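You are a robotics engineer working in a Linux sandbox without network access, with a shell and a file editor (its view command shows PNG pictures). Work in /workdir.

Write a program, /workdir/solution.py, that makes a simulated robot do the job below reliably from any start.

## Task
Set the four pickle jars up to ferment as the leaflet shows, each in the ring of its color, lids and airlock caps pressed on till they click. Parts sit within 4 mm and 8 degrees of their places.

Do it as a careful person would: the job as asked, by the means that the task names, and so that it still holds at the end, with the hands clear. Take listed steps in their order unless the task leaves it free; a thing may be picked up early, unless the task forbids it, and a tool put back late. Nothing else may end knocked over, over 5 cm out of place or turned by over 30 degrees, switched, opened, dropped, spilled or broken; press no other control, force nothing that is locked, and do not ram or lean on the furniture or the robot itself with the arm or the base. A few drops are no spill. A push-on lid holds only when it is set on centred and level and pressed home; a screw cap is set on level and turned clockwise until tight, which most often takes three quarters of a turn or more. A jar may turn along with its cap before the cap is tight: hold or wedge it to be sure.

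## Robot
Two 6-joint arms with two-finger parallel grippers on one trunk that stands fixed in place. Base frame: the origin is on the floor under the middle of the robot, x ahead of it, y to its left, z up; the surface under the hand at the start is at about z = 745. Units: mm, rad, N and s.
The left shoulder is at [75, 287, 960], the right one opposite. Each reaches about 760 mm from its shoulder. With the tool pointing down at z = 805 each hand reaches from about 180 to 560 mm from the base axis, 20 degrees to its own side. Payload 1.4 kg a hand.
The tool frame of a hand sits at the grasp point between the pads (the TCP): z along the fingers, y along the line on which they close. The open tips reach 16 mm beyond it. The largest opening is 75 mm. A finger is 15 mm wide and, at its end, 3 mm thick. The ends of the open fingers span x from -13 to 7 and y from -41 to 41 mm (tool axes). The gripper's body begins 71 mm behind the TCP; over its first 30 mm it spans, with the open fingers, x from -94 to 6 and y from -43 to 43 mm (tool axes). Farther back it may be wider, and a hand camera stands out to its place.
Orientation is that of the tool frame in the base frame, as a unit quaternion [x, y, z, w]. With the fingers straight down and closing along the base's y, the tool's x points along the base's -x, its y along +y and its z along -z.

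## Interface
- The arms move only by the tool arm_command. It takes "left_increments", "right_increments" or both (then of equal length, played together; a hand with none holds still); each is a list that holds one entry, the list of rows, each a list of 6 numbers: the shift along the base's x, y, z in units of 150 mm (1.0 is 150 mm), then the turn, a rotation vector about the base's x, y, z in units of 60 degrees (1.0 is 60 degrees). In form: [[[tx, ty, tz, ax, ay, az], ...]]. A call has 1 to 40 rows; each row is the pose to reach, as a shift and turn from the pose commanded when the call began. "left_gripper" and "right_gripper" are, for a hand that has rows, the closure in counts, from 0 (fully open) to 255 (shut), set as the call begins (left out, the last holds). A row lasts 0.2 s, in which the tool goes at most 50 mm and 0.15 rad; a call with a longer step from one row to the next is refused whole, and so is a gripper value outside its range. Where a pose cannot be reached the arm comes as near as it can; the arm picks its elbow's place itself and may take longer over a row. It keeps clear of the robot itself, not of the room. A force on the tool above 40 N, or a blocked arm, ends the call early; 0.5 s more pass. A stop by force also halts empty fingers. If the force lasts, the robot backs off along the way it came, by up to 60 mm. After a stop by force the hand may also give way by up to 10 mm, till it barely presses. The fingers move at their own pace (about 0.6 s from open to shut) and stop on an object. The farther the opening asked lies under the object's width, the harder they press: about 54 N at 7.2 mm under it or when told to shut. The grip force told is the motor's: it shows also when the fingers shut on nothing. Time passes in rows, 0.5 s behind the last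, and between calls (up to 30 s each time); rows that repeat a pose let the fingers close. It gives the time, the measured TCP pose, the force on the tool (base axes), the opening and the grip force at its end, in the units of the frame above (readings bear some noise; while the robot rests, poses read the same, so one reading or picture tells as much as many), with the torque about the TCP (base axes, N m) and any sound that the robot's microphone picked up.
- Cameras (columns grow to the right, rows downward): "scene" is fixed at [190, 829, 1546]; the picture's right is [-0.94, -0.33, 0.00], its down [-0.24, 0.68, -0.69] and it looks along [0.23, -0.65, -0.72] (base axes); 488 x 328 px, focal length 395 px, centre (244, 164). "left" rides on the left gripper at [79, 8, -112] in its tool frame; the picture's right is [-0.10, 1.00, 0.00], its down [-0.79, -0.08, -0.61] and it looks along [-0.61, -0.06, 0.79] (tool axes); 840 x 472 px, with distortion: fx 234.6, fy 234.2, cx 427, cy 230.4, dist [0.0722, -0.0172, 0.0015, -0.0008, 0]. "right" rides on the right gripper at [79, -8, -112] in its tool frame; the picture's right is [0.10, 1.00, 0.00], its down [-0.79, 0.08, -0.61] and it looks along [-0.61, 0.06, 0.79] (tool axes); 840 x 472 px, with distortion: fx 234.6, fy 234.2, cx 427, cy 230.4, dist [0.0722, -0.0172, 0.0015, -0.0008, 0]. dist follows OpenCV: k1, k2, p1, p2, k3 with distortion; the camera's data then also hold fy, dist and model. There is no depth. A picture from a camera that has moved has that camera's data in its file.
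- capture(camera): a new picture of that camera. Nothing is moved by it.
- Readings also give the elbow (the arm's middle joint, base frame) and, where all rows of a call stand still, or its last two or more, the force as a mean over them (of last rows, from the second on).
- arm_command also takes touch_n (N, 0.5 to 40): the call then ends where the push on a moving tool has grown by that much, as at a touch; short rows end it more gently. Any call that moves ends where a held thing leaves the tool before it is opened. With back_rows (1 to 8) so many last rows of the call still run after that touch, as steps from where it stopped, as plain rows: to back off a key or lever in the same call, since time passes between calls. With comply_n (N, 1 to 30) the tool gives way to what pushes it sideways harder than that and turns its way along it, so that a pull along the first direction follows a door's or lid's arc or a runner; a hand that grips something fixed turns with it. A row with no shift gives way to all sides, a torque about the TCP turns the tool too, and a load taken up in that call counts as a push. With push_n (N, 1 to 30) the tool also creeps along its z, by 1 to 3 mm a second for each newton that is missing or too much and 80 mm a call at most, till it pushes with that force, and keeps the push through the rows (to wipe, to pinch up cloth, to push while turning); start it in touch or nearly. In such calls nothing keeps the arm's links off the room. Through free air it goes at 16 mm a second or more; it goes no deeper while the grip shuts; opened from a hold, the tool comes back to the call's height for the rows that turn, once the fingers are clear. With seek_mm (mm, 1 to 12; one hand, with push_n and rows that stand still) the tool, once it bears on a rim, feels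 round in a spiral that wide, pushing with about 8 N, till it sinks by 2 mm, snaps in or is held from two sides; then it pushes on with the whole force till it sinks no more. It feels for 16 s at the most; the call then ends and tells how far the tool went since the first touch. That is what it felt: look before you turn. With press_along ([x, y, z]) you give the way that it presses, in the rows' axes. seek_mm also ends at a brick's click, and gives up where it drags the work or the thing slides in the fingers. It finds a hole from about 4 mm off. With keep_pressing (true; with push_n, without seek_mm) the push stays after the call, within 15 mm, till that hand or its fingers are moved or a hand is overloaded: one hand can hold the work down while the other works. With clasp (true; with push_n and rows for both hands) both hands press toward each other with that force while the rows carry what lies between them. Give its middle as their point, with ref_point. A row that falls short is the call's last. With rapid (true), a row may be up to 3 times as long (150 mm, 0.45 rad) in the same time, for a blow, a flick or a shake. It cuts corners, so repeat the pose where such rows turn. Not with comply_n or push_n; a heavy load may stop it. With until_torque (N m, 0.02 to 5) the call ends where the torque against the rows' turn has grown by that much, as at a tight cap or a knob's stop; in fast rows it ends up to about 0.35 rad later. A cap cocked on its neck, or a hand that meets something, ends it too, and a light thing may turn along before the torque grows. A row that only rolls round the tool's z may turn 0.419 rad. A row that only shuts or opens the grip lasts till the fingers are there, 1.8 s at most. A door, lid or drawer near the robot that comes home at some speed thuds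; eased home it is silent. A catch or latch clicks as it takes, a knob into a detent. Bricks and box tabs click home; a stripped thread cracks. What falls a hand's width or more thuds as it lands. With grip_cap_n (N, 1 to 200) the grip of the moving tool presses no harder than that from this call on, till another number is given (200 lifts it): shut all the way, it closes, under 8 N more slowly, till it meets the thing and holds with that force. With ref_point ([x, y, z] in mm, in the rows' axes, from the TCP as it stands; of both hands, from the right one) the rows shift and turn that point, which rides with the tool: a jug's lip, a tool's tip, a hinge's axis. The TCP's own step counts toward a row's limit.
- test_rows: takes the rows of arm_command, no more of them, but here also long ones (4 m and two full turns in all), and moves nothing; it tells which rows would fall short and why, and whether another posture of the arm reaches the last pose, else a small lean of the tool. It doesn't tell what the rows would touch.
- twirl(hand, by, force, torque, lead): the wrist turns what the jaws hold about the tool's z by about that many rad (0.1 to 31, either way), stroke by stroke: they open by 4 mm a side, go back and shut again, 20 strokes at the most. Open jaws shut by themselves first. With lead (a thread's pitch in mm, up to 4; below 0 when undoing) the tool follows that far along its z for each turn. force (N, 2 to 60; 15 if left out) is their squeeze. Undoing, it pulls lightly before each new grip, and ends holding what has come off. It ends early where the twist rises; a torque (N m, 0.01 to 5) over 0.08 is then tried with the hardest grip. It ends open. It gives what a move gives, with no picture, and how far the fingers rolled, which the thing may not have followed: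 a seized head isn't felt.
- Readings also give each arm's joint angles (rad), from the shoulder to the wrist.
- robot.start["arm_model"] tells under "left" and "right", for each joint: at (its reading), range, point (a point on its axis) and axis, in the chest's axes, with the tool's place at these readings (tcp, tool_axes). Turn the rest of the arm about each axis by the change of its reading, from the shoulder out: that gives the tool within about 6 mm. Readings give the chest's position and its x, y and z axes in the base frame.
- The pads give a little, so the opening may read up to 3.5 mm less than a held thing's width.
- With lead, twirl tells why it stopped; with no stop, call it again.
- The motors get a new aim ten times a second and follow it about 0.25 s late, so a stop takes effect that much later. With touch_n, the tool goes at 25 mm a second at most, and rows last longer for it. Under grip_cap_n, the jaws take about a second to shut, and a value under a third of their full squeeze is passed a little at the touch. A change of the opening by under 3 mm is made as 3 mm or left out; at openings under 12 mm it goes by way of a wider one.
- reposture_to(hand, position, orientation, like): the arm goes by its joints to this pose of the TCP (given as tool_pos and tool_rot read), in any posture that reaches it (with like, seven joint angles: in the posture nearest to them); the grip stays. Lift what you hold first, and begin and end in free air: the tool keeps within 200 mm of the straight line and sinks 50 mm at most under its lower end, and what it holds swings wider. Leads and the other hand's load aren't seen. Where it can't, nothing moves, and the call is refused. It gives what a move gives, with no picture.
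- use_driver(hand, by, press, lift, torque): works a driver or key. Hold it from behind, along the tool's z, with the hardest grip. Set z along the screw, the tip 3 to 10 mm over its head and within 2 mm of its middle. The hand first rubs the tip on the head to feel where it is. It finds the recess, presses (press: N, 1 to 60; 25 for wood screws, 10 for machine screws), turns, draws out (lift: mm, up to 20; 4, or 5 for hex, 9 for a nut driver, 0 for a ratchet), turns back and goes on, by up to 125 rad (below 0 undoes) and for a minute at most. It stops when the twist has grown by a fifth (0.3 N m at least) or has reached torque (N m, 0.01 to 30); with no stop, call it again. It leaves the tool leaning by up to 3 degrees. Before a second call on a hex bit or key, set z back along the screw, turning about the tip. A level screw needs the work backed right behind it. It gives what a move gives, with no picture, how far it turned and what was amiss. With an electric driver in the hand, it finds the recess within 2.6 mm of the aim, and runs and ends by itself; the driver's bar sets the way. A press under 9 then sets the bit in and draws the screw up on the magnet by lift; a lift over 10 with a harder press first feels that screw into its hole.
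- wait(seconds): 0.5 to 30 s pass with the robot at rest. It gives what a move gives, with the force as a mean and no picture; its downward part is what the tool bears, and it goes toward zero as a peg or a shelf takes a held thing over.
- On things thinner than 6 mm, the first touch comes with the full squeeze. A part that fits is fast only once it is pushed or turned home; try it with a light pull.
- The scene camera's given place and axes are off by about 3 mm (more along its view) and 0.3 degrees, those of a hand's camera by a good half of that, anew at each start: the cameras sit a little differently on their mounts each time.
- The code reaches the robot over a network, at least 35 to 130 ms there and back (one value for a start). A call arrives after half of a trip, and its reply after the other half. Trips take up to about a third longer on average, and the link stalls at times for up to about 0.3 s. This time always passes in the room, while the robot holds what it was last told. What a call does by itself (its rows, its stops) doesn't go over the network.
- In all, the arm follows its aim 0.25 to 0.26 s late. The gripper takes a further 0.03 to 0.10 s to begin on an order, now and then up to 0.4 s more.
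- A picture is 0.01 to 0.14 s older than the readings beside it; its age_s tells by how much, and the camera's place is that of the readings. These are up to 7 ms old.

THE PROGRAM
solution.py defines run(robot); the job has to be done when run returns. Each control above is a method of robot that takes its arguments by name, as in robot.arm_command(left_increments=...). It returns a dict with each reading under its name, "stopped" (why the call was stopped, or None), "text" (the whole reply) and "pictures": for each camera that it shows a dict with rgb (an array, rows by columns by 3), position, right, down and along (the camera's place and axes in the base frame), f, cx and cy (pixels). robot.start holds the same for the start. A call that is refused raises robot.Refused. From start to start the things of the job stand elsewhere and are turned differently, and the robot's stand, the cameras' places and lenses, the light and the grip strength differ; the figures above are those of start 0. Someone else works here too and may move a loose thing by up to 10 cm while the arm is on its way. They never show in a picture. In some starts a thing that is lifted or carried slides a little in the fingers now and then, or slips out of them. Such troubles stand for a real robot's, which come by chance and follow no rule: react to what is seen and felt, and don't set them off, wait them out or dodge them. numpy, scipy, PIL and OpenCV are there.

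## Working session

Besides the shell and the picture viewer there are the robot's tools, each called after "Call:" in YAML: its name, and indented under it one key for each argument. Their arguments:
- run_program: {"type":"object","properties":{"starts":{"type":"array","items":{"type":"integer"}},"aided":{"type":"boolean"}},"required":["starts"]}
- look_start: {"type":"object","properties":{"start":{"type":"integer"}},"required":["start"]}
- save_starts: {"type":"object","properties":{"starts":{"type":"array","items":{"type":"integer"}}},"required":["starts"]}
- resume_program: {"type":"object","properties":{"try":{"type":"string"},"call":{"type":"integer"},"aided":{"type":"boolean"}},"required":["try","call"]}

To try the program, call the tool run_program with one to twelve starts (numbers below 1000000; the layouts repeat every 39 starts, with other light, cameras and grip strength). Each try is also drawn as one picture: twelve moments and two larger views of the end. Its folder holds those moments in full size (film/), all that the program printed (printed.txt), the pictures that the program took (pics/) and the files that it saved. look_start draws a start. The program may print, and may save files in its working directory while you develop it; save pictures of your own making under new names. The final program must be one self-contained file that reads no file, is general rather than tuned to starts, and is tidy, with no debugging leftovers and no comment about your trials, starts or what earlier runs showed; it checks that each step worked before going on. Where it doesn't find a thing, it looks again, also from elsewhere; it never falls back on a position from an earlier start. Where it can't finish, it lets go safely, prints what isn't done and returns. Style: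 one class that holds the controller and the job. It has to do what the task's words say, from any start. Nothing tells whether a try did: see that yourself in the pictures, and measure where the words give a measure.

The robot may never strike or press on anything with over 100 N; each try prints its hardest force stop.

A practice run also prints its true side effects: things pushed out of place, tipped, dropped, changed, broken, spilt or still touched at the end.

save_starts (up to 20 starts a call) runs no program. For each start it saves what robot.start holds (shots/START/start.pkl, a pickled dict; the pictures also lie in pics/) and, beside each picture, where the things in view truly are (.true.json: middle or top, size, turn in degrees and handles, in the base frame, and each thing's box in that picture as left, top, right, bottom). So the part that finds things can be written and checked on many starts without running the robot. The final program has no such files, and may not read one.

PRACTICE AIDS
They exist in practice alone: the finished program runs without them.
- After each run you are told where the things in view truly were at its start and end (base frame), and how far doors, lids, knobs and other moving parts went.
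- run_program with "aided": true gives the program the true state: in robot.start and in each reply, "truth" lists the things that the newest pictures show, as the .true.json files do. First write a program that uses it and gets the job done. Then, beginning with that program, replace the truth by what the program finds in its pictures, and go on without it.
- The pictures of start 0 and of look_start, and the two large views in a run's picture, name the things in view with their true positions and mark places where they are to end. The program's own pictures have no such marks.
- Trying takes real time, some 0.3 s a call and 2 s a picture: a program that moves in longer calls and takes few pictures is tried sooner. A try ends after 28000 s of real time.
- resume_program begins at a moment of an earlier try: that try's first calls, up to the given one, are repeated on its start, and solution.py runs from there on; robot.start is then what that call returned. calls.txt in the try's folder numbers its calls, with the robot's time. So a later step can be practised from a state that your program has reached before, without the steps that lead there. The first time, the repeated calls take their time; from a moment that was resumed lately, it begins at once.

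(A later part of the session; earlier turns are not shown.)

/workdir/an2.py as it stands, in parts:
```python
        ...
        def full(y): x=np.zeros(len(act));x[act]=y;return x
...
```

Call:
run_program:
  starts: [25]
  aided: true

```text
start 25: the program ran to its end; ended at 72 s after 56 calls; force stops 0; side effects: none; picture: runs/007_start25/film.png
truly, at the start (base frame, mm): fermenting caddy middle [440.0, 50.0, 762.0], turned -90.0 degrees; cucumber pickle jar middle [530.0, 365.0, 804.0], turned -64.0 degrees; pickling weight middle [389.0, 318.0, 768.0], turned 66.0 degrees; airlock middle [274.0, -402.0, 775.0], turned -16.0 degrees; carrot pickle jar middle [388.0, 430.0, 804.0], turned -29.0 degrees; pickling weight middle [386.0, 229.0, 768.0], turned 5.0 degrees; airlock middle [528.0, -381.0, 775.0], turned -1.0 degrees; cabbage pickle jar middle [512.0, 483.0, 804.0], turned 18.0 degrees; pickling weight middle [297.0, 363.0, 768.0], turned 75.0 degrees; airlock middle [354.0, -329.0, 785.0], turned -163.0 degrees; lemon pickle jar middle [555.0, 279.0, 804.0], turned -99.0 degrees; pickling weight middle [321.0, 288.0, 768.0], turned 177.0 degrees; airlock middle [292.0, -281.0, 785.0], turned 9.0 degrees; fermenting lid middle [577.0, -143.0, 764.0], turned -153.0 degrees; airlock cap middle [306.0, -107.0, 761.0], turned 60.0 degrees; fermenting lid middle [510.0, -240.0, 768.0], turned -90.0 degrees
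truly, at the end (base frame, mm): fermenting caddy middle [440.0, 50.0, 762.0], turned -90.0 degrees; cucumber pickle jar middle [530.0, 365.0, 804.0], turned -64.0 degrees; pickling weight middle [389.0, 318.0, 768.0], turned 66.0 degrees; carrot pickle jar middle [409.0, 439.0, 804.0], turned -25.0 degrees; pickling weight middle [386.0, 229.0, 768.0], turned 5.0 degrees; airlock middle [528.0, -381.0, 775.0], turned -1.0 degrees; cabbage pickle jar middle [512.0, 483.0, 804.0], turned 18.0 degrees; pickling weight middle [297.0, 363.0, 768.0], turned 75.0 degrees; lemon pickle jar middle [555.0, 279.0, 804.0], turned -99.0 degrees; pickling weight middle [321.0, 288.0, 768.0], turned 177.0 degrees; airlock middle [292.0, -281.0, 785.0], turned 9.0 degrees; fermenting lid middle [577.0, -143.0, 764.0], turned -153.0 degrees; airlock cap middle [306.0, -107.0, 761.0], turned 60.0 degrees; airlock cap middle [355.0, -178.0, 761.0], turned -90.0 degrees; fermenting lid middle [406.0, -94.0, 765.0], turned -174.0 degrees; airlock cap middle [287.0, -196.0, 761.0], turned 3.0 degrees
dither 0 [-0.8 -3.5  7.   3.6 -3.5  6.6] [-0.4, 1.8, 0.6]
dither 3 [-0.8 -2.5  2.   3.6  0.5  4.6] [1.0, 0.0, 1.4]
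dither 6 [ 4.2 -0.5 14.   5.6  5.5  6.6] [-3.7, 3.1, -1.0]
dither 3 [ 0.2 -2.5 12.   5.6  5.5  4.6] [-3.5, 1.1, -1.0]
dither 0 [ 0.2 -2.5 12.   5.6  5.5  3.6] [-3.0, -0.4, -0.6]
dither 10 [ 6.2 -0.5 14.   5.6  7.5  6.6] [-1.9, 2.8, -0.3]
down 920 [ -0.2  -9.6  12.8 -27.4  -3.5  -4.6] [-2.4  1.8 -3.1] [4.8, -3.3, 2.2]
down 900 [ -2.2   7.5  10.  -24.6  -5.5  -6.6] [-1.7  0.7  4.7] [2.3, -2.1, 2.6]
down 890 [ -2.2  18.9  12.  -21.2  -5.5  -6.6] [-0.4 -0.4 10.3] [0.2, -0.8, 3.3]
down 885 [ -2.2  25.1  12.4 -17.8  -5.5  -6.6] [ 1.3 -1.  14.2] [1.0, -0.2, 4.4]
down 880 [ -2.2  24.6  13.4 -18.3  -5.5  -6.6] [ 1.5 -1.5 14.4] [-0.2, -1.0, 3.6]
down 870 [ -0.2  22.5  13.3 -22.   -5.5  -6.6] [ 0.7 -0.6 12.6] [-0.3, -1.0, 3.5]
down 860 [ -2.2  21.6  12.5 -21.4  -5.5  -6.6] [ 1.1 -1.2 12.4] [1.2, -0.8, 4.0]
down 920 [ -2.2  -8.6  12.8 -25.4  -3.5  -4.6] [-2.   0.7 -1.5] [5.3, -3.4, 1.7]
down 900 [ -0.2  10.5  17.  -26.6  -3.5  -4.6] [ 0.  -0.1  8. ] [2.6, -1.2, 3.3]
down 890 [ -0.2  20.9  17.  -23.2  -3.5  -4.6] [ 0.9 -0.5 13.4] [-0.2, -0.9, 4.4]
down 885 [ -2.2  21.1  19.4 -19.8  -5.5  -4.6] [ 2.2 -1.6 14.1] [-0.3, -0.6, 2.6]
down 880 [ -0.2  22.6  16.4 -20.3  -3.5  -4.6] [ 1.8 -1.1 14.3] [0.1, -0.2, 3.7]
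down 870 [ -0.2  20.5  14.3 -25.   -3.5  -4.6] [ 1.  -0.4 12.7] [1.1, -1.0, 3.2]
down 860 [ -0.2  20.6  18.5 -24.4  -3.5  -4.6] [ 2.2 -1.1 13.1] [-0.4, -1.4, 3.2]
look [388, 430, 804] [353.2 408.8 858.9]
look [388, 430, 830] [378.6 418.1 887.1]
look [297, 363, 768] [283.4 352.5 805.9]
look [297, 363, 768] [342.1 362.8 811.2]
no [440, 50, 780] [479.8  12.4 855.4]
look [274, -402, 775] [ 252.4 -383.1  821.4]
look [274, -402, 775] [ 330.1 -419.3  820.6]
look [306, -107, 761] [ 285.6 -111.5  801.8]
look [306, -107, 761] [339.5 -73.8 794.4]
look [510, -240, 768] [ 485.9 -238.2  806.9]
look [577, -143, 764] [ 552.9 -141.2  802.9]
look [440, 50, 770] [380.7  10.7 836. ]
```

```bash
cd /workdir; python3 -c "
import cv2,numpy as np,pickle
log=pickle.load(open('runs/007_start25/log.pkl','rb'))
C=[l['pic']['rgb'][::-1,::-1,::-1] for l in log if l['kind']=='cap']
C=[cv2.resize(c[215:415,310:510],None,fx=2.5,fy=2.5,interpolation=cv2.INTER_CUBIC) for c in C]
C+=[C[0]*0]*(12-len(C))
cv2.imwrite('v/a.png',np.vstack([np.hstack(C[r*4:r*4+4]) for r in range(3)]))
"
```

```text
(no output)
```

View /workdir/v/a.png

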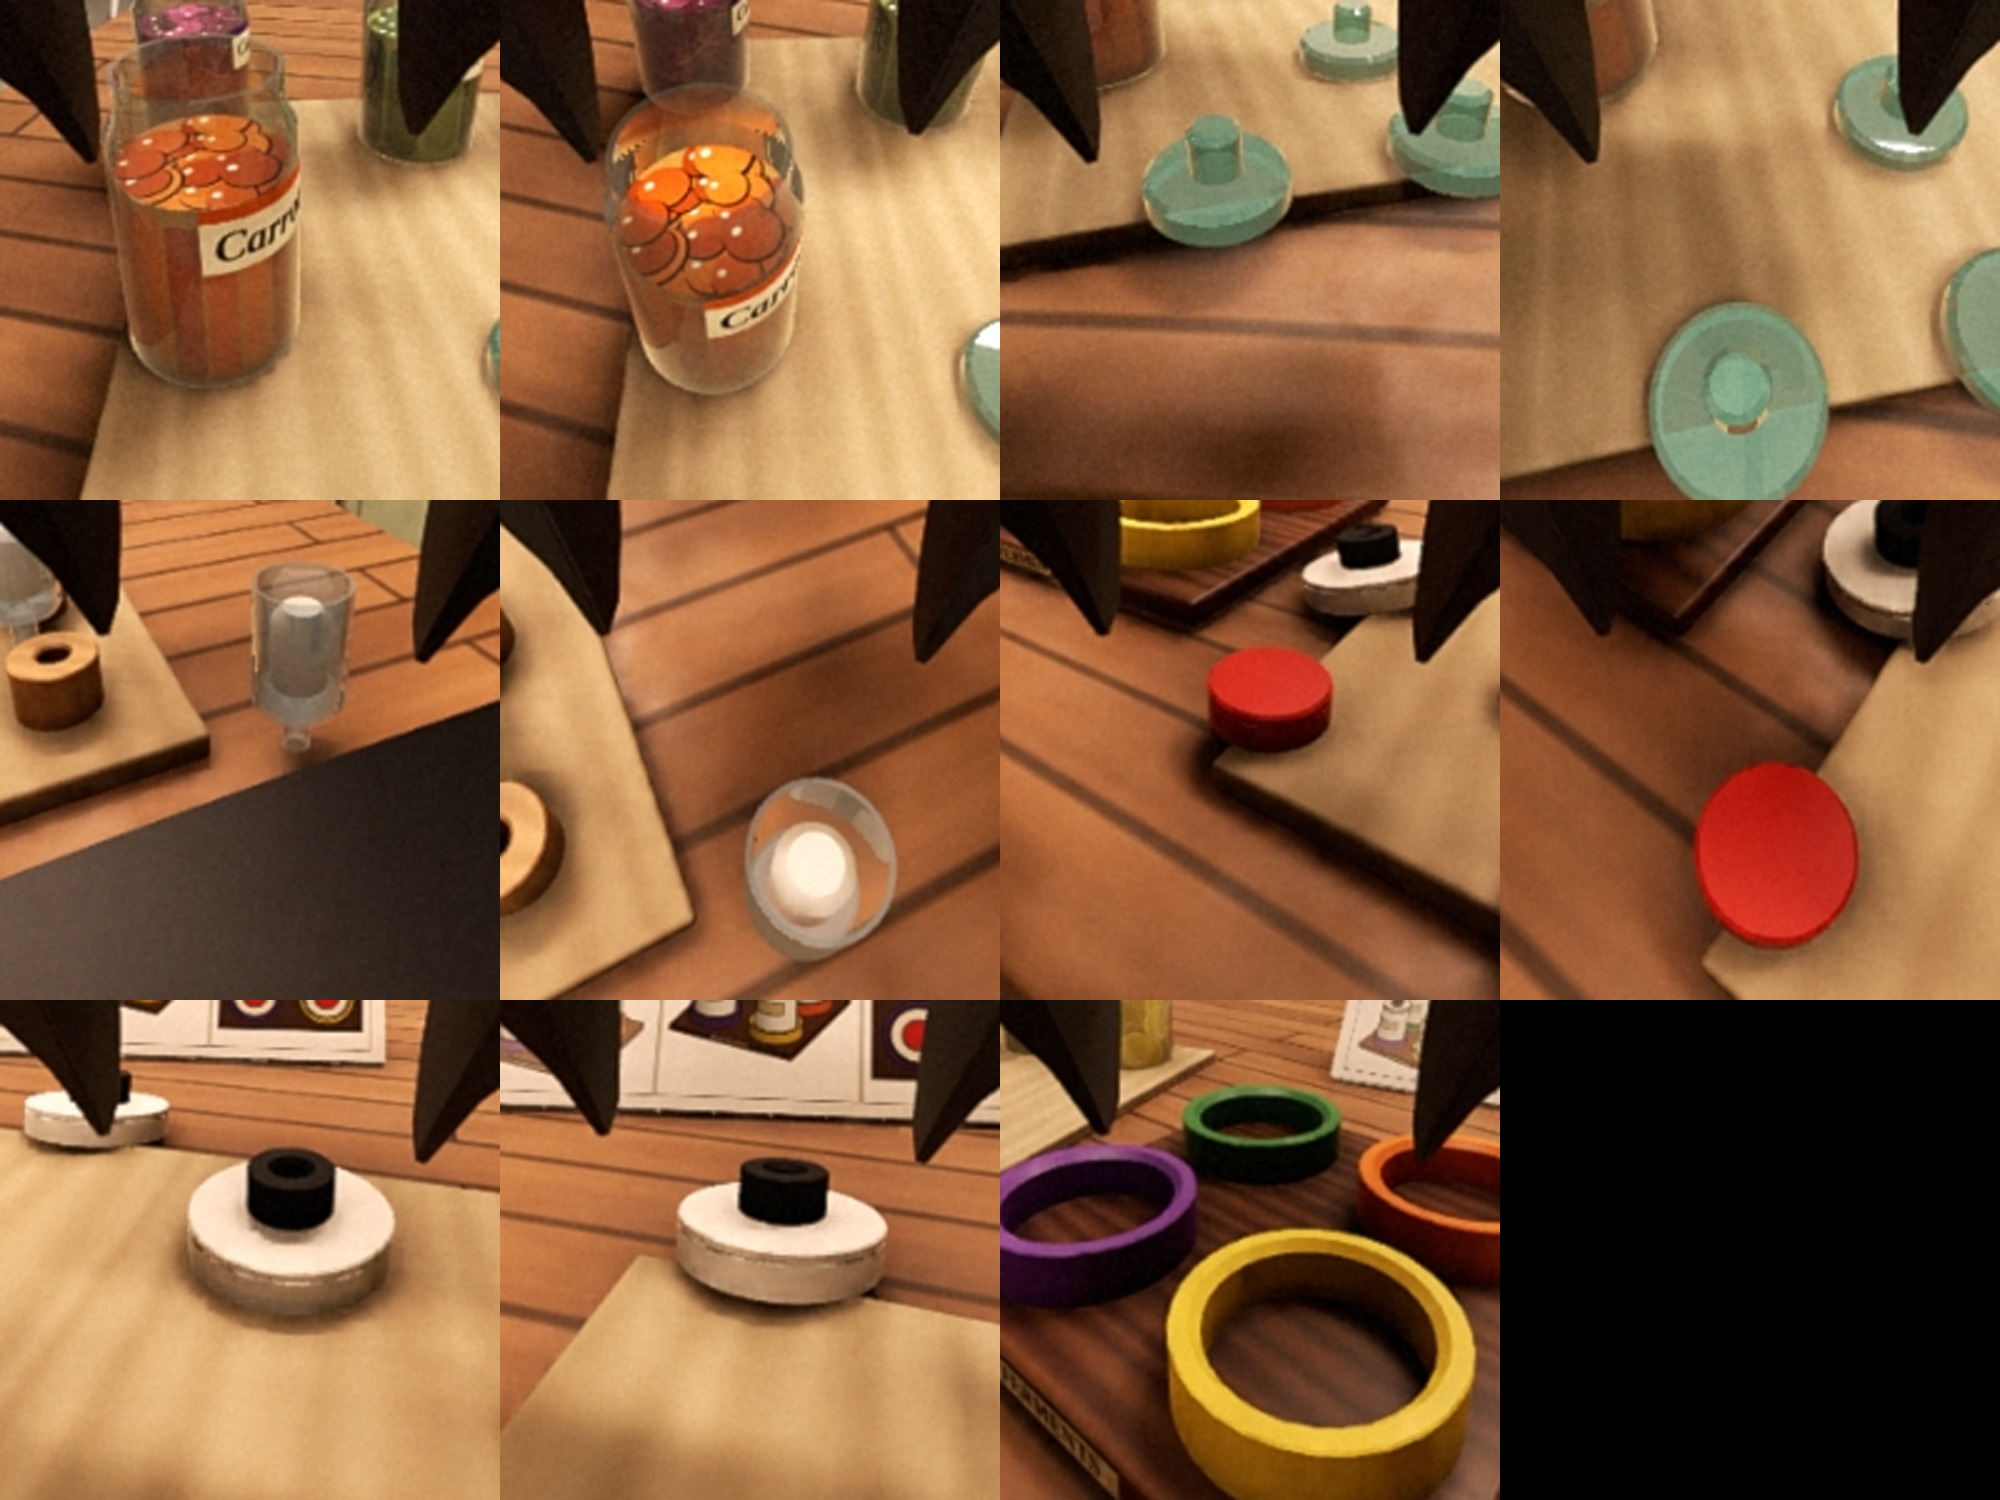

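```bash
cd /workdir; mkdir -p src
cat > src/00_head.py <<'E'
"""Sets up the fermenting kit: jars into their rings, then weights, lids, airlocks and caps.

Lengths are in mm and angles in rad. A pose is a pair (position, rotation matrix). Every part is a
body of revolution, placed by the middle of its underside (foot) and the direction of its axis.
"""
import itertools
from types import SimpleNamespace as Record

import cv2
import numpy as np
from scipy import ndimage, sparse
from scipy.spatial.transform import Rotation

E
cat > src/10_geo.py <<'E'
# ---------------------------------------------------------------------------------- geometry

TABLE, BOARD = 745.0, 755.0
UP = np.array([0.0, 0.0, 1.0])
SIDE = {"left": 1, "right": -1}
OTHER = {"left": "right", "right": "left"}
Q_MIN = np.array([-2.583, -1.536, 0.45, -1.536, 0.035, -2.059])
Q_MAX = np.array([3.019, 2.059, 3.054, 1.536, 3.107, 2.059])
UPPER_ARM, FOREARM, WRIST_LINK = 264.0, np.array([245.0, 0.0, 60.0]), 74.0
WRIST_TO_TCP = np.array([44.0, 0.0, 166.3])


def norm(v):
    return np.linalg.norm(v, axis=-1)


def unit(v):
    return np.asarray(v, float) / np.maximum(norm(v), 1e-9)[..., None]


def turn(axis, angle):
    """Rotation matrices about a coordinate axis (0, 1 or 2)."""
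    i, j = (axis + 1) % 3, (axis + 2) % 3
    m = np.zeros(np.shape(angle) + (3, 3))
    m[..., axis, axis] = 1
    m[..., i, i] = m[..., j, j] = np.cos(angle)
    m[..., j, i] = np.sin(angle)
    m[..., i, j] = -m[..., j, i]
    return m


def rot(vector):
    return Rotation.from_rotvec(vector).as_matrix()


def rotvec(matrix):
    return Rotation.from_matrix(matrix).as_rotvec()


def apply(matrix, vector):
    return (matrix @ np.asarray(vector, float)[..., None])[..., 0]


def angle_between(a, b):
    return np.arctan2(norm(np.cross(a, b)), np.sum(a * b, axis=-1))


def align(a, b):
    """The smallest rotation that takes direction a to direction b."""
    return rot(unit(np.cross(a, b) + [1e-12, 0, 0]) * angle_between(a, b))


def tool_down(yaw, pitch, bank=0.0):
    """The tool pointing down, then leaned toward the heading yaw by pitch and sideways by bank."""
    return turn(2, yaw) @ turn(1, -np.asarray(pitch)) @ turn(0, bank) @ np.diag([-1.0, 1.0, -1.0])


def arm_base(hand):
    return np.array([60.0, 300.0 * SIDE[hand], 960.0])


def chain(hand, q):
    """Shoulder, elbow, wrist pitch joint, wrist centre, TCP and tool rotation for joint angles."""
    side, q = SIDE[hand], np.asarray(q)
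    r = turn(2, -side * q[..., 0])
    shoulder = arm_base(hand) + 20 * r[..., 0]
    r = r @ turn(1, q[..., 1])
    elbow = shoulder + UPPER_ARM * r[..., 2]
    r = r @ turn(1, q[..., 2] - np.pi / 2)
    knuckle = elbow + r @ FOREARM
    r = r @ turn(1, q[..., 3])
    wrist = knuckle + WRIST_LINK * r[..., 0]
    r = r @ turn(2, side * (q[..., 4] - np.pi / 2)) @ turn(0, -side * q[..., 5]) @ turn(1, np.pi / 2)
    return shoulder, elbow, knuckle, wrist, wrist + r @ WRIST_TO_TCP, r


def forward(hand, q):
    return chain(hand, q)[4:]


def inverse(hand, p, r):
    """Joint angles for tool poses, elbow up; NaN where a pose is out of reach."""
    side, length = SIDE[hand], norm(FOREARM)
    w = p - r @ WRIST_TO_TCP - arm_base(hand)
    heading = np.arctan2(w[..., 1], w[..., 0])
    local = turn(2, -heading) @ r @ turn(1, -np.pi / 2)
    yaw = np.arcsin(np.clip(local[..., 1, 0], -1, 1))
    pitch = np.arctan2(local[..., 0, 0], -local[..., 2, 0])
    pitch = np.pi / 2 - pitch
    rest = turn(2, -yaw) @ turn(1, -pitch) @ local
    roll = np.arctan2(rest[..., 2, 1], rest[..., 1, 1])
    out = np.hypot(w[..., 0], w[..., 1]) - 20 - WRIST_LINK * np.cos(pitch)
    up = w[..., 2] + WRIST_LINK * np.sin(pitch)
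    cos = (out**2 + up**2 - UPPER_ARM**2 - length**2) / (2 * UPPER_ARM * length)
    bend = np.arccos(np.where(np.abs(cos) <= 1, cos, np.nan))
    shoulder = np.arctan2(out, up) - np.arctan2(length * np.sin(bend), UPPER_ARM + length * cos)
    elbow = bend + np.arctan2(FOREARM[2], FOREARM[0])
    return np.stack([-side * heading, shoulder, elbow, pitch - shoulder - elbow + np.pi / 2,
                     side * yaw + np.pi / 2, -side * roll], -1)


def joint_room(q):
    """The least distance of any joint from its limits; negative where there is no solution."""
    return np.nan_to_num(np.minimum(q - Q_MIN, Q_MAX - q).min(-1), nan=-1.0)


def jacobian(hand, q):
    """Tool shift (mm) and turn (rad) for each radian of each joint."""
    p, r = forward(hand, q + np.vstack([np.zeros(6), 1e-5 * np.eye(6)]))
    return np.hstack([p[1:] - p[0], rotvec(r[1:] @ r[0].T)]).T / 1e-5


def project(view, points):
    """Pixels and depths of points in a hand camera's picture."""
    local = (points - view.position) @ view.rotation
    depth = np.maximum(local[..., 2], 1e-3)
    x, y = local[..., 0] / depth, local[..., 1] / depth
    k1, k2, p1, p2 = view.dist[:4]
    r2 = np.minimum(x * x + y * y, 3.9)
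    radial = 1 + r2 * (k1 + k2 * r2)
    u = x * radial + 2 * p1 * x * y + p2 * (r2 + 2 * x * x)
    v = y * radial + p1 * (r2 + 2 * y * y) + 2 * p2 * x * y
    return np.stack([u, v], -1) * view.focal + view.centre, np.where(r2 < 3.9, local[..., 2], -1.0)


def unproject(view, pixels):
    """Normalised image coordinates of pixels."""
    matrix = np.array([[view.focal[0], 0, view.centre[0]], [0, view.focal[1], view.centre[1]], [0, 0, 1]])
    stop = (cv2.TERM_CRITERIA_COUNT, 30, 0)
    pixels = np.asarray(pixels, float).reshape(-1, 1, 2)
    return cv2.undistortPointsIter(pixels, matrix, view.dist, None, None, stop)[:, 0]


E
cat > src/20_calib.py <<'E'
# ------------------------------------------------------------------------------- calibration
# An arm's error model holds, in this order: the joints' zero offsets, their sag under gravity,
# and the shift and turn of the camera on its mount and of the arm on its stand.

BACKLASH = np.array([0.0024, 0.0016, 0.0012, 0.0, 0.0017, 0.0005])
ERROR_MEAN = np.r_[np.zeros(6), 0, 0.0008, 0.0012, 0.004, 0.004, 0, np.zeros(12)]
ERROR_SPREAD = np.r_[0.015, 0.015, 0.015, 0.04, 0.04, 0.06, 1e-6, 0.0005, 0.001, 0.004, 0.004, 1e-6,
                     [1.0] * 3, [0.002] * 3, [0.8] * 3, [0.002] * 3]
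VIEW_SPREAD = np.array([0.35] * 3 + [0.0012] * 3)


def gravity_torque(hand, q):
    """Rough torque (N m) that the arm's own weight puts on each joint."""
    steps = np.asarray(q)[..., None, :] + np.vstack([np.zeros(6), 1e-4 * np.eye(6)])
    shoulder, elbow, knuckle, wrist, _, r = chain(hand, steps)
    energy = 0.00981 * (0.5 * shoulder + 1.2 * elbow + 0.7 * knuckle + 1.35 * wrist + 63 * r[..., 2])[..., 2]
    return (energy[..., :1] - energy[..., 1:]) / 1e-4


def joint_error(hand, error, q, lag):
    return error[:6] + error[6:12] * gravity_torque(hand, q) - BACKLASH * np.tanh(lag / 0.005)


def true_pose(hand, error, q, lag=0.0):
    """Where the tool truly is when the motors read q and trail their command by lag."""
    p, r = forward(hand, q + joint_error(hand, error, q, lag))
    stand = rot(error[21:24])
    return arm_base(hand) + error[18:21] + apply(stand, p - arm_base(hand)), stand @ r


def motor_angles(hand, error, p, r):
    """The motor readings at which the tool truly has these poses."""
    stand = rot(error[21:24]).T
    q = inverse(hand, arm_base(hand) + apply(stand, p - arm_base(hand) - error[18:21]), stand @ r)
    return q - joint_error(hand, error, q - error[:6], 0.0)


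def camera_pose(view, error):
    """A picture's true camera pose, from the pose that the readings gave for it."""
    p0, r0 = forward(view.hand, view.q)
    p, r = true_pose(view.hand, error, view.q, view.lag)
    return (p + r @ (r0.T @ (view.told[0] - p0) + error[12:15]),
            r @ rot(error[15:18]) @ r0.T @ view.told[1])


def feature_tracks(views):
    """Texture points seen in three or more views: view index, point index, image coordinates."""
    sift = cv2.SIFT_create(1500, contrastThreshold=0.015, enable_precise_upscale=True)
    places, looks = [], []
    for view in views:
        keys, look = sift.detectAndCompute(cv2.cvtColor(view.rgb, cv2.COLOR_RGB2GRAY), view.free)
        places.append(unproject(view, [key.pt for key in keys]))
        looks.append(np.sqrt(look / look.sum(1, keepdims=True)))
    first = np.cumsum([0] + [len(p) for p in places])
    links = []
    for i, j in itertools.combinations(range(len(views)), 2):
        alike = looks[i] @ looks[j].T
        a, b = np.arange(len(alike)), alike.argmax(1)
        mutual, best = alike.argmax(0)[b] == a, alike[a, b]
        alike[a, b] = 0
        a = np.flatnonzero(mutual & (1 - best < 0.64 * (1 - alike.max(1))))
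        if len(a) >= 20:
            inlier = cv2.findEssentialMat(places[i][a], places[j][b[a]], np.eye(3), cv2.USAC_MAGSAC,
                                          0.999, 1 / views[i].focal[0])[1]
            if inlier is not None and inlier.sum() >= 20:
                a = a[inlier[:, 0] > 0]
                links.append(np.c_[first[i] + a, first[j] + b[a]])
    links = np.vstack(links)
    graph = sparse.coo_matrix((np.ones(len(links)), links.T), (first[-1], first[-1]))
    track = sparse.csgraph.connected_components(graph, directed=False)[1]
    owner = np.repeat(np.arange(len(views)), np.diff(first))
    size = np.bincount(track)
    distinct = np.bincount(np.unique(np.c_[track, owner], axis=0)[:, 0])
    keep = ((size >= 3) & (size == distinct))[track]
    return owner[keep], np.unique(track[keep], return_inverse=True)[1], np.vstack(places)[keep]


def sum_by(index, values, count):
    total = np.zeros((count,) + values.shape[1:])
    np.add.at(total, index, values)
    return total


def calibrate(views):
    """Bundle adjustment of both arms' error models over pictures of the still room.

    Returns the models by hand, each view's leftover pose error, the texture points and the
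    median error in pixels.
    """
    seen_by, point, seen_at = feature_tracks(views)
    count, n, size = point.max() + 1, len(views), len(ERROR_MEAN)
    mean = np.r_[ERROR_MEAN, ERROR_MEAN, np.zeros(6 * n)]
    spread = np.r_[ERROR_SPREAD, ERROR_SPREAD, np.tile(VIEW_SPREAD, n)]
    state = mean.copy()
    gain = views[0].focal[0] / (1 + np.sum(seen_at**2, 1))**0.25

    def cameras():
        positions, rotations, slope = [], [], np.zeros((6 * n, len(state)))
        slope[:, 2 * size:] = np.eye(6 * n)
        for k, view in enumerate(views):
            at = size * (view.hand == "right")
            error, slack = state[at:at + size], state[2 * size + 6 * k:][:6]
            p, r = camera_pose(view, error)
            for i in range(size):
                p1, r1 = camera_pose(view, error + 1e-6 * np.eye(size)[i])
                slope[6 * k:6 * k + 6, at + i] = np.r_[p1 - p, rotvec(r1 @ r.T)] / 1e-6
            positions.append(p + slack[:3])
            rotations.append(rot(slack[3:]) @ r)
        return np.array(positions)[seen_by], np.array(rotations)[seen_by], slope

    for step, scale in enumerate([30, 20, 12, 8, 5, 3, 3, 2, 2, 1.5, 1.5, 1.5, 1.5, 1.5]):
        origin, axes, slope = cameras()
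        if step in (0, 3, 6):
            ray = unit(apply(axes, np.c_[seen_at, np.ones(len(point))]))
            across = np.eye(3) - ray[:, :, None] * ray[:, None, :]
            points = apply(np.linalg.pinv(sum_by(point, across, count)), sum_by(point, apply(across, origin), count))
        arm = points[point] - origin
        local = apply(axes.transpose(0, 2, 1), arm)
        depth = np.maximum(local[:, 2:], 20)
        miss = (local[:, :2] / depth - seen_at) * gain[:, None]
        weight = (local[:, 2] > 20) / (1 + (norm(miss) / scale)**2) / 0.5
        by_local = np.concatenate([np.broadcast_to(np.eye(2), (len(point), 2, 2)),
                                   -(local[:, :2] / depth)[..., None]], 2)
        by_point = (by_local * (gain * weight / depth[:, 0])[:, None, None]) @ axes.transpose(0, 2, 1)
        by_camera = np.concatenate([-by_point, np.cross(by_point, arm[:, None])], 2)
        residual = miss * weight[:, None]
        point_h = sum_by(point, by_point.transpose(0, 2, 1) @ by_point, count)
        point_g = sum_by(point, apply(by_point.transpose(0, 2, 1), residual), count)
        point_h += np.eye(3) / (30 + 0.3 * norm(points - [400, 0, 900]))[:, None, None]**2
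        if step >= 7:
            near = (norm(points[:, :2] - [450, 0]) < 600) & (np.abs(points[:, 2] - TABLE) < 16)
            height = points[:, 2] - (np.median(points[near, 2]) if step == 7 else TABLE)
            level = near / (1 + (height / 2.5)**2)**2 / 1.5**2
            point_h[:, 2, 2] += level
            point_g[:, 2] += level * (points[:, 2] - TABLE)
        mixed = np.zeros((n, 6, count, 3))
        mixed[seen_by, :, point] = by_camera.transpose(0, 2, 1) @ by_point
        point_inverse = np.linalg.inv(point_h)
        reduce = np.einsum("aipj,pjk->aipk", mixed, point_inverse).reshape(6 * n, -1)
        mixed = mixed.reshape(6 * n, -1)
        h = sparse.block_diag(list(sum_by(seen_by, by_camera.transpose(0, 2, 1) @ by_camera, n))).toarray()
        g = sum_by(seen_by, apply(by_camera.transpose(0, 2, 1), residual), n).ravel()
        h, g, slope = h - reduce @ mixed.T, g - reduce @ point_g.ravel(), slope * spread
        change = -np.linalg.solve(slope.T @ h @ slope + np.eye(len(state)), slope.T @ g + (state - mean) / spread)
        state += change * spread
        points -= apply(point_inverse, point_g + (mixed.T @ slope @ change).reshape(-1, 3))
    sound = np.bincount(point, norm(miss) < 1, count) >= 3
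    return ({"left": state[:size], "right": state[size:2 * size]}, state[2 * size:].reshape(n, 6),
            points[sound], np.median(norm(miss)))


E
cat > build.py <<'E'
import glob,sys
parts=sorted(glob.glob('/workdir/src/*.py'))
txt=''.join(open(p).read() for p in parts)
open('/workdir/core.py','w').write(txt)
if 'final' in sys.argv: open('/workdir/solution.py','w').write(txt)
E
python3 build.py
cat > tl.py <<'E'
# offline helpers
import pickle,time,sys
from core import *
np.set_printoptions(precision=2,suppress=True,linewidth=200)
def mkview(l,lag=0.):
    p=l['pic'];h=l['h'];R=np.array([p['right'],p['down'],p['along']]).T;u,_,v=np.linalg.svd(R);R=u@v
    free=np.full(p['rgb'].shape[:2],255,np.uint8)
    poly=np.array([[350,180],[505,180],[640,305],[590,410],[560,472],[320,472],[285,410],[220,310]])
    cv2.fillPoly(free,[poly],0)
    return Record(hand=h,q=np.delete(l['r'][h+'_joint angles'],2),lag=lag,rgb=p['rgb'],told=(np.array(p['position']),R),position=np.array(p['position']),rotation=R,focal=np.array([p['f'],p['fy']]),centre=np.array([p['cx'],p['cy']]),dist=np.array(p['dist']),free=free,opening=l['r'][h+'_grip_width'],reading=l['r'])
def loadviews(run):
    log=pickle.load(open(f'/workdir/runs/{run}/log.pkl','rb'));V=[];qc={}
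    for l in log:
        if l['kind']=='move': qc[l['h']]=l['qc']
        else:
            v=mkview(l); v.lag=qc[l['h']]-v.q if l['h'] in qc else 0.; V.append(v)
    return V
def setposes(V,err,slack=None):
    for k,v in enumerate(V):
        v.position,v.rotation=camera_pose(v,err[v.hand])
        if slack is not None and k<len(slack): v.position=v.position+slack[k,:3];v.rotation=rot(slack[k,3:])@v.rotation
E
cat > t1.py <<'E'
from tl import *
for run in ('005_start25','005_start18'):
    V=loadviews(run);P=[]
    for sel in (slice(0,None,4),slice(1,None,4),slice(0,None,2)):
        t=time.time();err,sl,pts,e=calibrate(V[sel]);print(run,time.time()-t,len(pts),e,sl.std(0)*[1,1,1,57,57,57])
        for h in err: print('  ',err[h]/np.r_[[.01]*6,[.001]*6,[1,1,1,.001,.001,.001]*2])
        setposes(V,err);P.append((np.array([v.position for v in V]),np.array([v.rotation for v in V])))
        z=pts[norm(pts[:,:2]-[450,0])<500,2];print('  ',np.histogram(z,np.arange(736,762,2))[0])
    for a in P[:2]: print('diff',(a[0]-P[2][0]).mean(0),(a[0]-P[2][0]).std(0),np.degrees(np.sqrt((rotvec(a[1]@P[2][1].transpose(0,2,1))**2).mean(0))))
    pickle.dump((err,pts),open(f'runs/{run}/cal.pkl','wb'))
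E
OMP_NUM_THREADS=1 python3 t1.py
```

```text
005_start25 9.198277473449707 172 0.22552736346436497 [0.14 0.11 0.14 0.03 0.04 0.06]
   [-0.16 -0.14  0.17  1.39  0.12  2.97  0.    0.79  0.91  2.37  7.55  0.   -2.03  0.04  0.72 -1.18 -0.7  -0.11  0.03  0.63  0.1  -0.59  0.43  0.03]
   [ 0.5  -0.15 -0.5   2.43  1.87  9.58  0.    1.02  0.99  4.38  4.22  0.    0.22  0.63  0.08 -1.32  0.15 -0.22 -0.03 -0.63 -0.06  0.16 -1.02  0.09]
   [0 3 2 1 4 1 1 1 0 2 1 2]
005_start25 8.813773155212402 353 0.18896209349816798 [0.13 0.21 0.11 0.04 0.04 0.09]
   [ 0.2   0.64  0.49 -0.09  0.39  3.24  0.    0.59  1.47  7.48  6.75  0.   -2.74  0.14  0.99 -0.77  0.8  -0.2   0.01  0.61 -0.48  0.98  1.64 -0.04]
   [ 0.46  0.74  1.55  0.39  1.59  9.9   0.    0.57  0.3   3.21  2.82  0.   -1.04  0.21  0.41 -0.57 -0.32  0.02 -0.01 -0.61 -0.27  1.13  0.73  0.08]
   [ 6  0  1  2 13  2  2  1  6  2  1  3]
005_start25 30.300034761428833 984 0.22751400584923517 [0.21 0.27 0.16 0.04 0.06 0.1 ]
   [-0.1   0.04  0.77  0.81  0.17  3.03  0.    0.76  0.82  3.48 12.    0.   -2.54 -0.11  2.03 -0.79 -0.9  -0.05  0.03  1.46  0.01 -1.63  2.79  0.02]
   [ 0.53  0.51  0.29  1.17  1.8   9.85  0.    0.67  1.    9.32  7.58  0.   -1.26  1.43  0.26 -1.31  0.75 -0.54 -0.03 -1.46 -0.67 -0.27 -0.24  0.09]
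   [ 9  7  4  7 18  4  8  5 11 13  8  5]
diff [-0.84 -0.43  3.41] [0.77 0.65 0.43] [0.06 0.2  0.07]
diff [ 0.23 -0.98 -1.8 ] [0.84 0.93 0.77] [0.21 0.1  0.06]
005_start18 8.570838928222656 300 0.2095758009540578 [0.08 0.14 0.12 0.02 0.02 0.07]
   [-0.64  0.02 -1.    1.69 -0.76  0.34  0.    0.88  0.77  4.79  9.71  0.   -0.48 -0.42 -0.75 -0.84 -1.66  0.19 -0.03  0.14  0.21 -0.14  0.95  0.11]
   [-1.21 -0.36 -0.41  1.02 -5.16  2.37  0.    1.23  0.9   4.04  6.87  0.    0.12  1.06 -0.75 -1.26 -0.   -0.5   0.03 -0.14 -0.1  -0.75 -1.43 -0.21]
   [0 1 1 0 3 0 0 1 0 1 1 0]
005_start18 9.194095849990845 354 0.18321282558661944 [0.14 0.12 0.11 0.03 0.02 0.09]
   [ 0.04  1.22  0.89 -1.83 -0.42  0.69  0.    0.76  1.48  9.64  9.16  0.   -0.86 -0.54 -0.97 -0.3   0.13  0.23 -0.07  0.63 -0.36  1.03  1.69 -0.01]
   [-1.28  1.11  1.54 -2.26 -5.3   2.65  0.    0.92  1.53  5.39  3.36  0.    0.3   0.33  0.2  -2.56  0.5  -0.15  0.06 -0.63 -0.17 -0.07 -0.1  -0.23]
   [ 1  2  2  1 11  2  4  0  6  1  4  5]
005_start18 27.83963966369629 1060 0.24230917509306832 [0.19 0.23 0.17 0.04 0.05 0.11]
   [-0.47  0.57  0.26  0.04 -0.61  0.44  0.    0.69  0.8   5.63 16.73  0.   -0.55 -0.05  0.04  0.44 -2.69 -0.   -0.03  1.22 -0.49  0.34  2.65  0.08]
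   [-1.12  0.92  0.87 -1.34 -5.02  2.53  0.    0.69  1.08  6.69 10.03  0.    0.56  1.8  -0.38 -3.13 -0.73 -0.88  0.03 -1.22 -0.72 -0.85 -0.69 -0.2 ]
   [ 4 16  7  5 23  9 13 18  2  5  6  7]
diff [-0.45 -0.33  6.64] [0.75 0.65 0.68] [0.05 0.1  0.03]
diff [ 0.32 -1.58 -3.3 ] [1.07 1.16 0.62] [0.18 0.22 0.14]
```

```bash
cd /workdir; python3 - <<'E'
s=open('src/20_calib.py').read()
a=s.index("        if step >= 7:"); b=s.index("        mixed = np.zeros")
s=s[:a]+s[b:]
a=s.index("def calibrate(views):"); b=s.index("    seen_by, point, seen_at = feature_tracks(views)")
s=s[:a]+'''def error_slope(view, error):
    """How a picture's camera shifts and turns with each figure of its arm's error model."""
    p, r = camera_pose(view, error)
    nudged = [camera_pose(view, error + step) for step in 1e-6 * np.eye(len(error))]
    slope = np.array([np.r_[p1 - p, rotvec(r1 @ r.T)] for p1, r1 in nudged]).T / 1e-6
    return np.hstack([slope, 0 * slope] if view.hand == "left" else [0 * slope, slope])


def calibrate(views):
    """Bundle adjustment of both arms' error models over pictures of the still room.

    Returns the two models end to end, their covariance, the texture points with their first
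    sighting (view index and image coordinates), and the median miss in pixels.
    """
'''+s[b:]
a=s.index("            for i in range(size):"); b=s.index("            positions.append(p + slack")
s=s[:a]+"            slope[6 * k:6 * k + 6, :2 * size] = error_slope(view, error)\n"+s[b:]
s=s.replace('''        change = -np.linalg.solve(slope.T @ h @ slope + np.eye(len(state)), slope.T @ g + (state - mean) / spread)
''','''        covariance = np.linalg.inv(slope.T @ h @ slope + np.eye(len(state)))
        change = -covariance @ (slope.T @ g + (state - mean) / spread)
''')
a=s.index("    return ({\"left\": state")
s=s[:a]+'''    covariance = (covariance * np.outer(spread, spread))[:2 * size, :2 * size]
    return state[:2 * size], covariance, points[sound], np.median(norm(miss))


'''
s=s.replace("the texture points with their first\n    sighting (view index and image coordinates), and the median miss in pixels.","the texture points and the median\n    miss in pixels.")
s=s.replace("0.0012, 0.004, 0.004, 0,","0.0012, 0.006, 0.01, 0,").replace("0.001, 0.004, 0.004, 1e-6","0.001, 0.004, 0.005, 1e-6")
open('src/20_calib.py','w').write(s)
s=open('tl.py').read()
s=s.replace("camera_pose(v,err[v.hand])","camera_pose(v,err.reshape(2,-1)[int(v.hand=='right')])")
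open('tl.py','w').write(s)
E
python3 build.py
cat > t2.py <<'E'
from tl import *
run=sys.argv[1]
V=loadviews(run);err,cov,pts,e=calibrate(V);pickle.dump((err,cov,pts),open(f'runs/{run}/cal.pkl','wb'))
z=pts[norm(pts[:,:2]-[450,0])<500,2];print('  ',np.histogram(z,np.arange(736,762,2))[0])
for x in err.reshape(2,-1): print(x/np.r_[[.01]*6,[.001]*6,[1,1,1,.001,.001,.001]*2])
E
export OMP_NUM_THREADS=1; python3 t2.py 005_start25 & python3 t2.py 005_start18; wait
python3 - <<'E'
from tl import *
V=loadviews('005_start25');err,cov,pts=pickle.load(open('runs/005_start25/cal.pkl','rb'));setposes(V,err)
g=np.mgrid[120:-120:-.3,120:-120:-.3];P=np.stack([g[0]+440,g[1]+50,0*g[0]+780],-1)
o=[]
for k in (42,52):
    uv=project(V[k],P)[0].astype(np.float32);im=cv2.remap(V[k].rgb[...,::-1].copy(),uv[...,0],uv[...,1],cv2.INTER_CUBIC)
    for x in range(0,800,100): im[::4,x]=255;im[x,::4]=255
    o.append(im)
cv2.imwrite('v/a.png',np.hstack(o))
s=pts[(pts[:,0]>600)&(pts[:,0]<900)&(np.abs(pts[:,1])<400)&(pts[:,2]>760)]
print(len(s),np.percentile(s,[1,10,50,90,99],axis=0));c=np.median(s,0);print(np.linalg.svd(s-c,full_matrices=False)[1:])
E
```

```text
   [20 38 43 27 26 40 35 60 58 40 18 19]
[-0.57  0.75 -0.03  0.44 -0.51  0.46  0.    0.67  0.74  6.66 28.24  0.   -1.06 -0.5  -0.28  0.94 -4.85  0.22 -0.03  0.99  0.13 -0.12  1.81  0.1 ]
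[-1.19  0.87  1.65 -0.85 -5.05  2.38  0.    0.77 -1.16  9.01 14.08  0.    0.46  1.39  0.09 -2.76 -1.68 -0.69  0.02 -0.99 -0.13 -0.37 -1.82 -0.21]
   [ 8 21 21 36 37 29 31 40 37 46 36 17]
[-0.03  0.01  0.6   1.16  0.31  3.05  0.    0.81  0.38  7.15 21.45  0.   -2.95 -0.3   2.34 -0.34 -1.83 -0.    0.03  1.57  0.34 -1.72  1.56  0.01]
[ 0.52  0.35  1.26  1.38  1.73  9.93  0.    0.71 -0.72  8.94 12.79  0.   -1.54  1.68  0.31 -0.35 -0.33 -0.67 -0.03 -1.57 -0.34  0.44 -1.56  0.09]
921 [[ 657.34 -228.34  766.42]
 [ 689.24 -185.46  804.46]
 [ 763.04   -0.31  908.79]
 [ 802.12  115.9   988.98]
 [ 821.83  162.79  997.82]]
(array([3429.63, 2376.93,  215.34]), array([[ 0.06, -0.98, -0.2 ],
       [-0.54,  0.14, -0.83],
       [-0.84, -0.16,  0.52]]))
```

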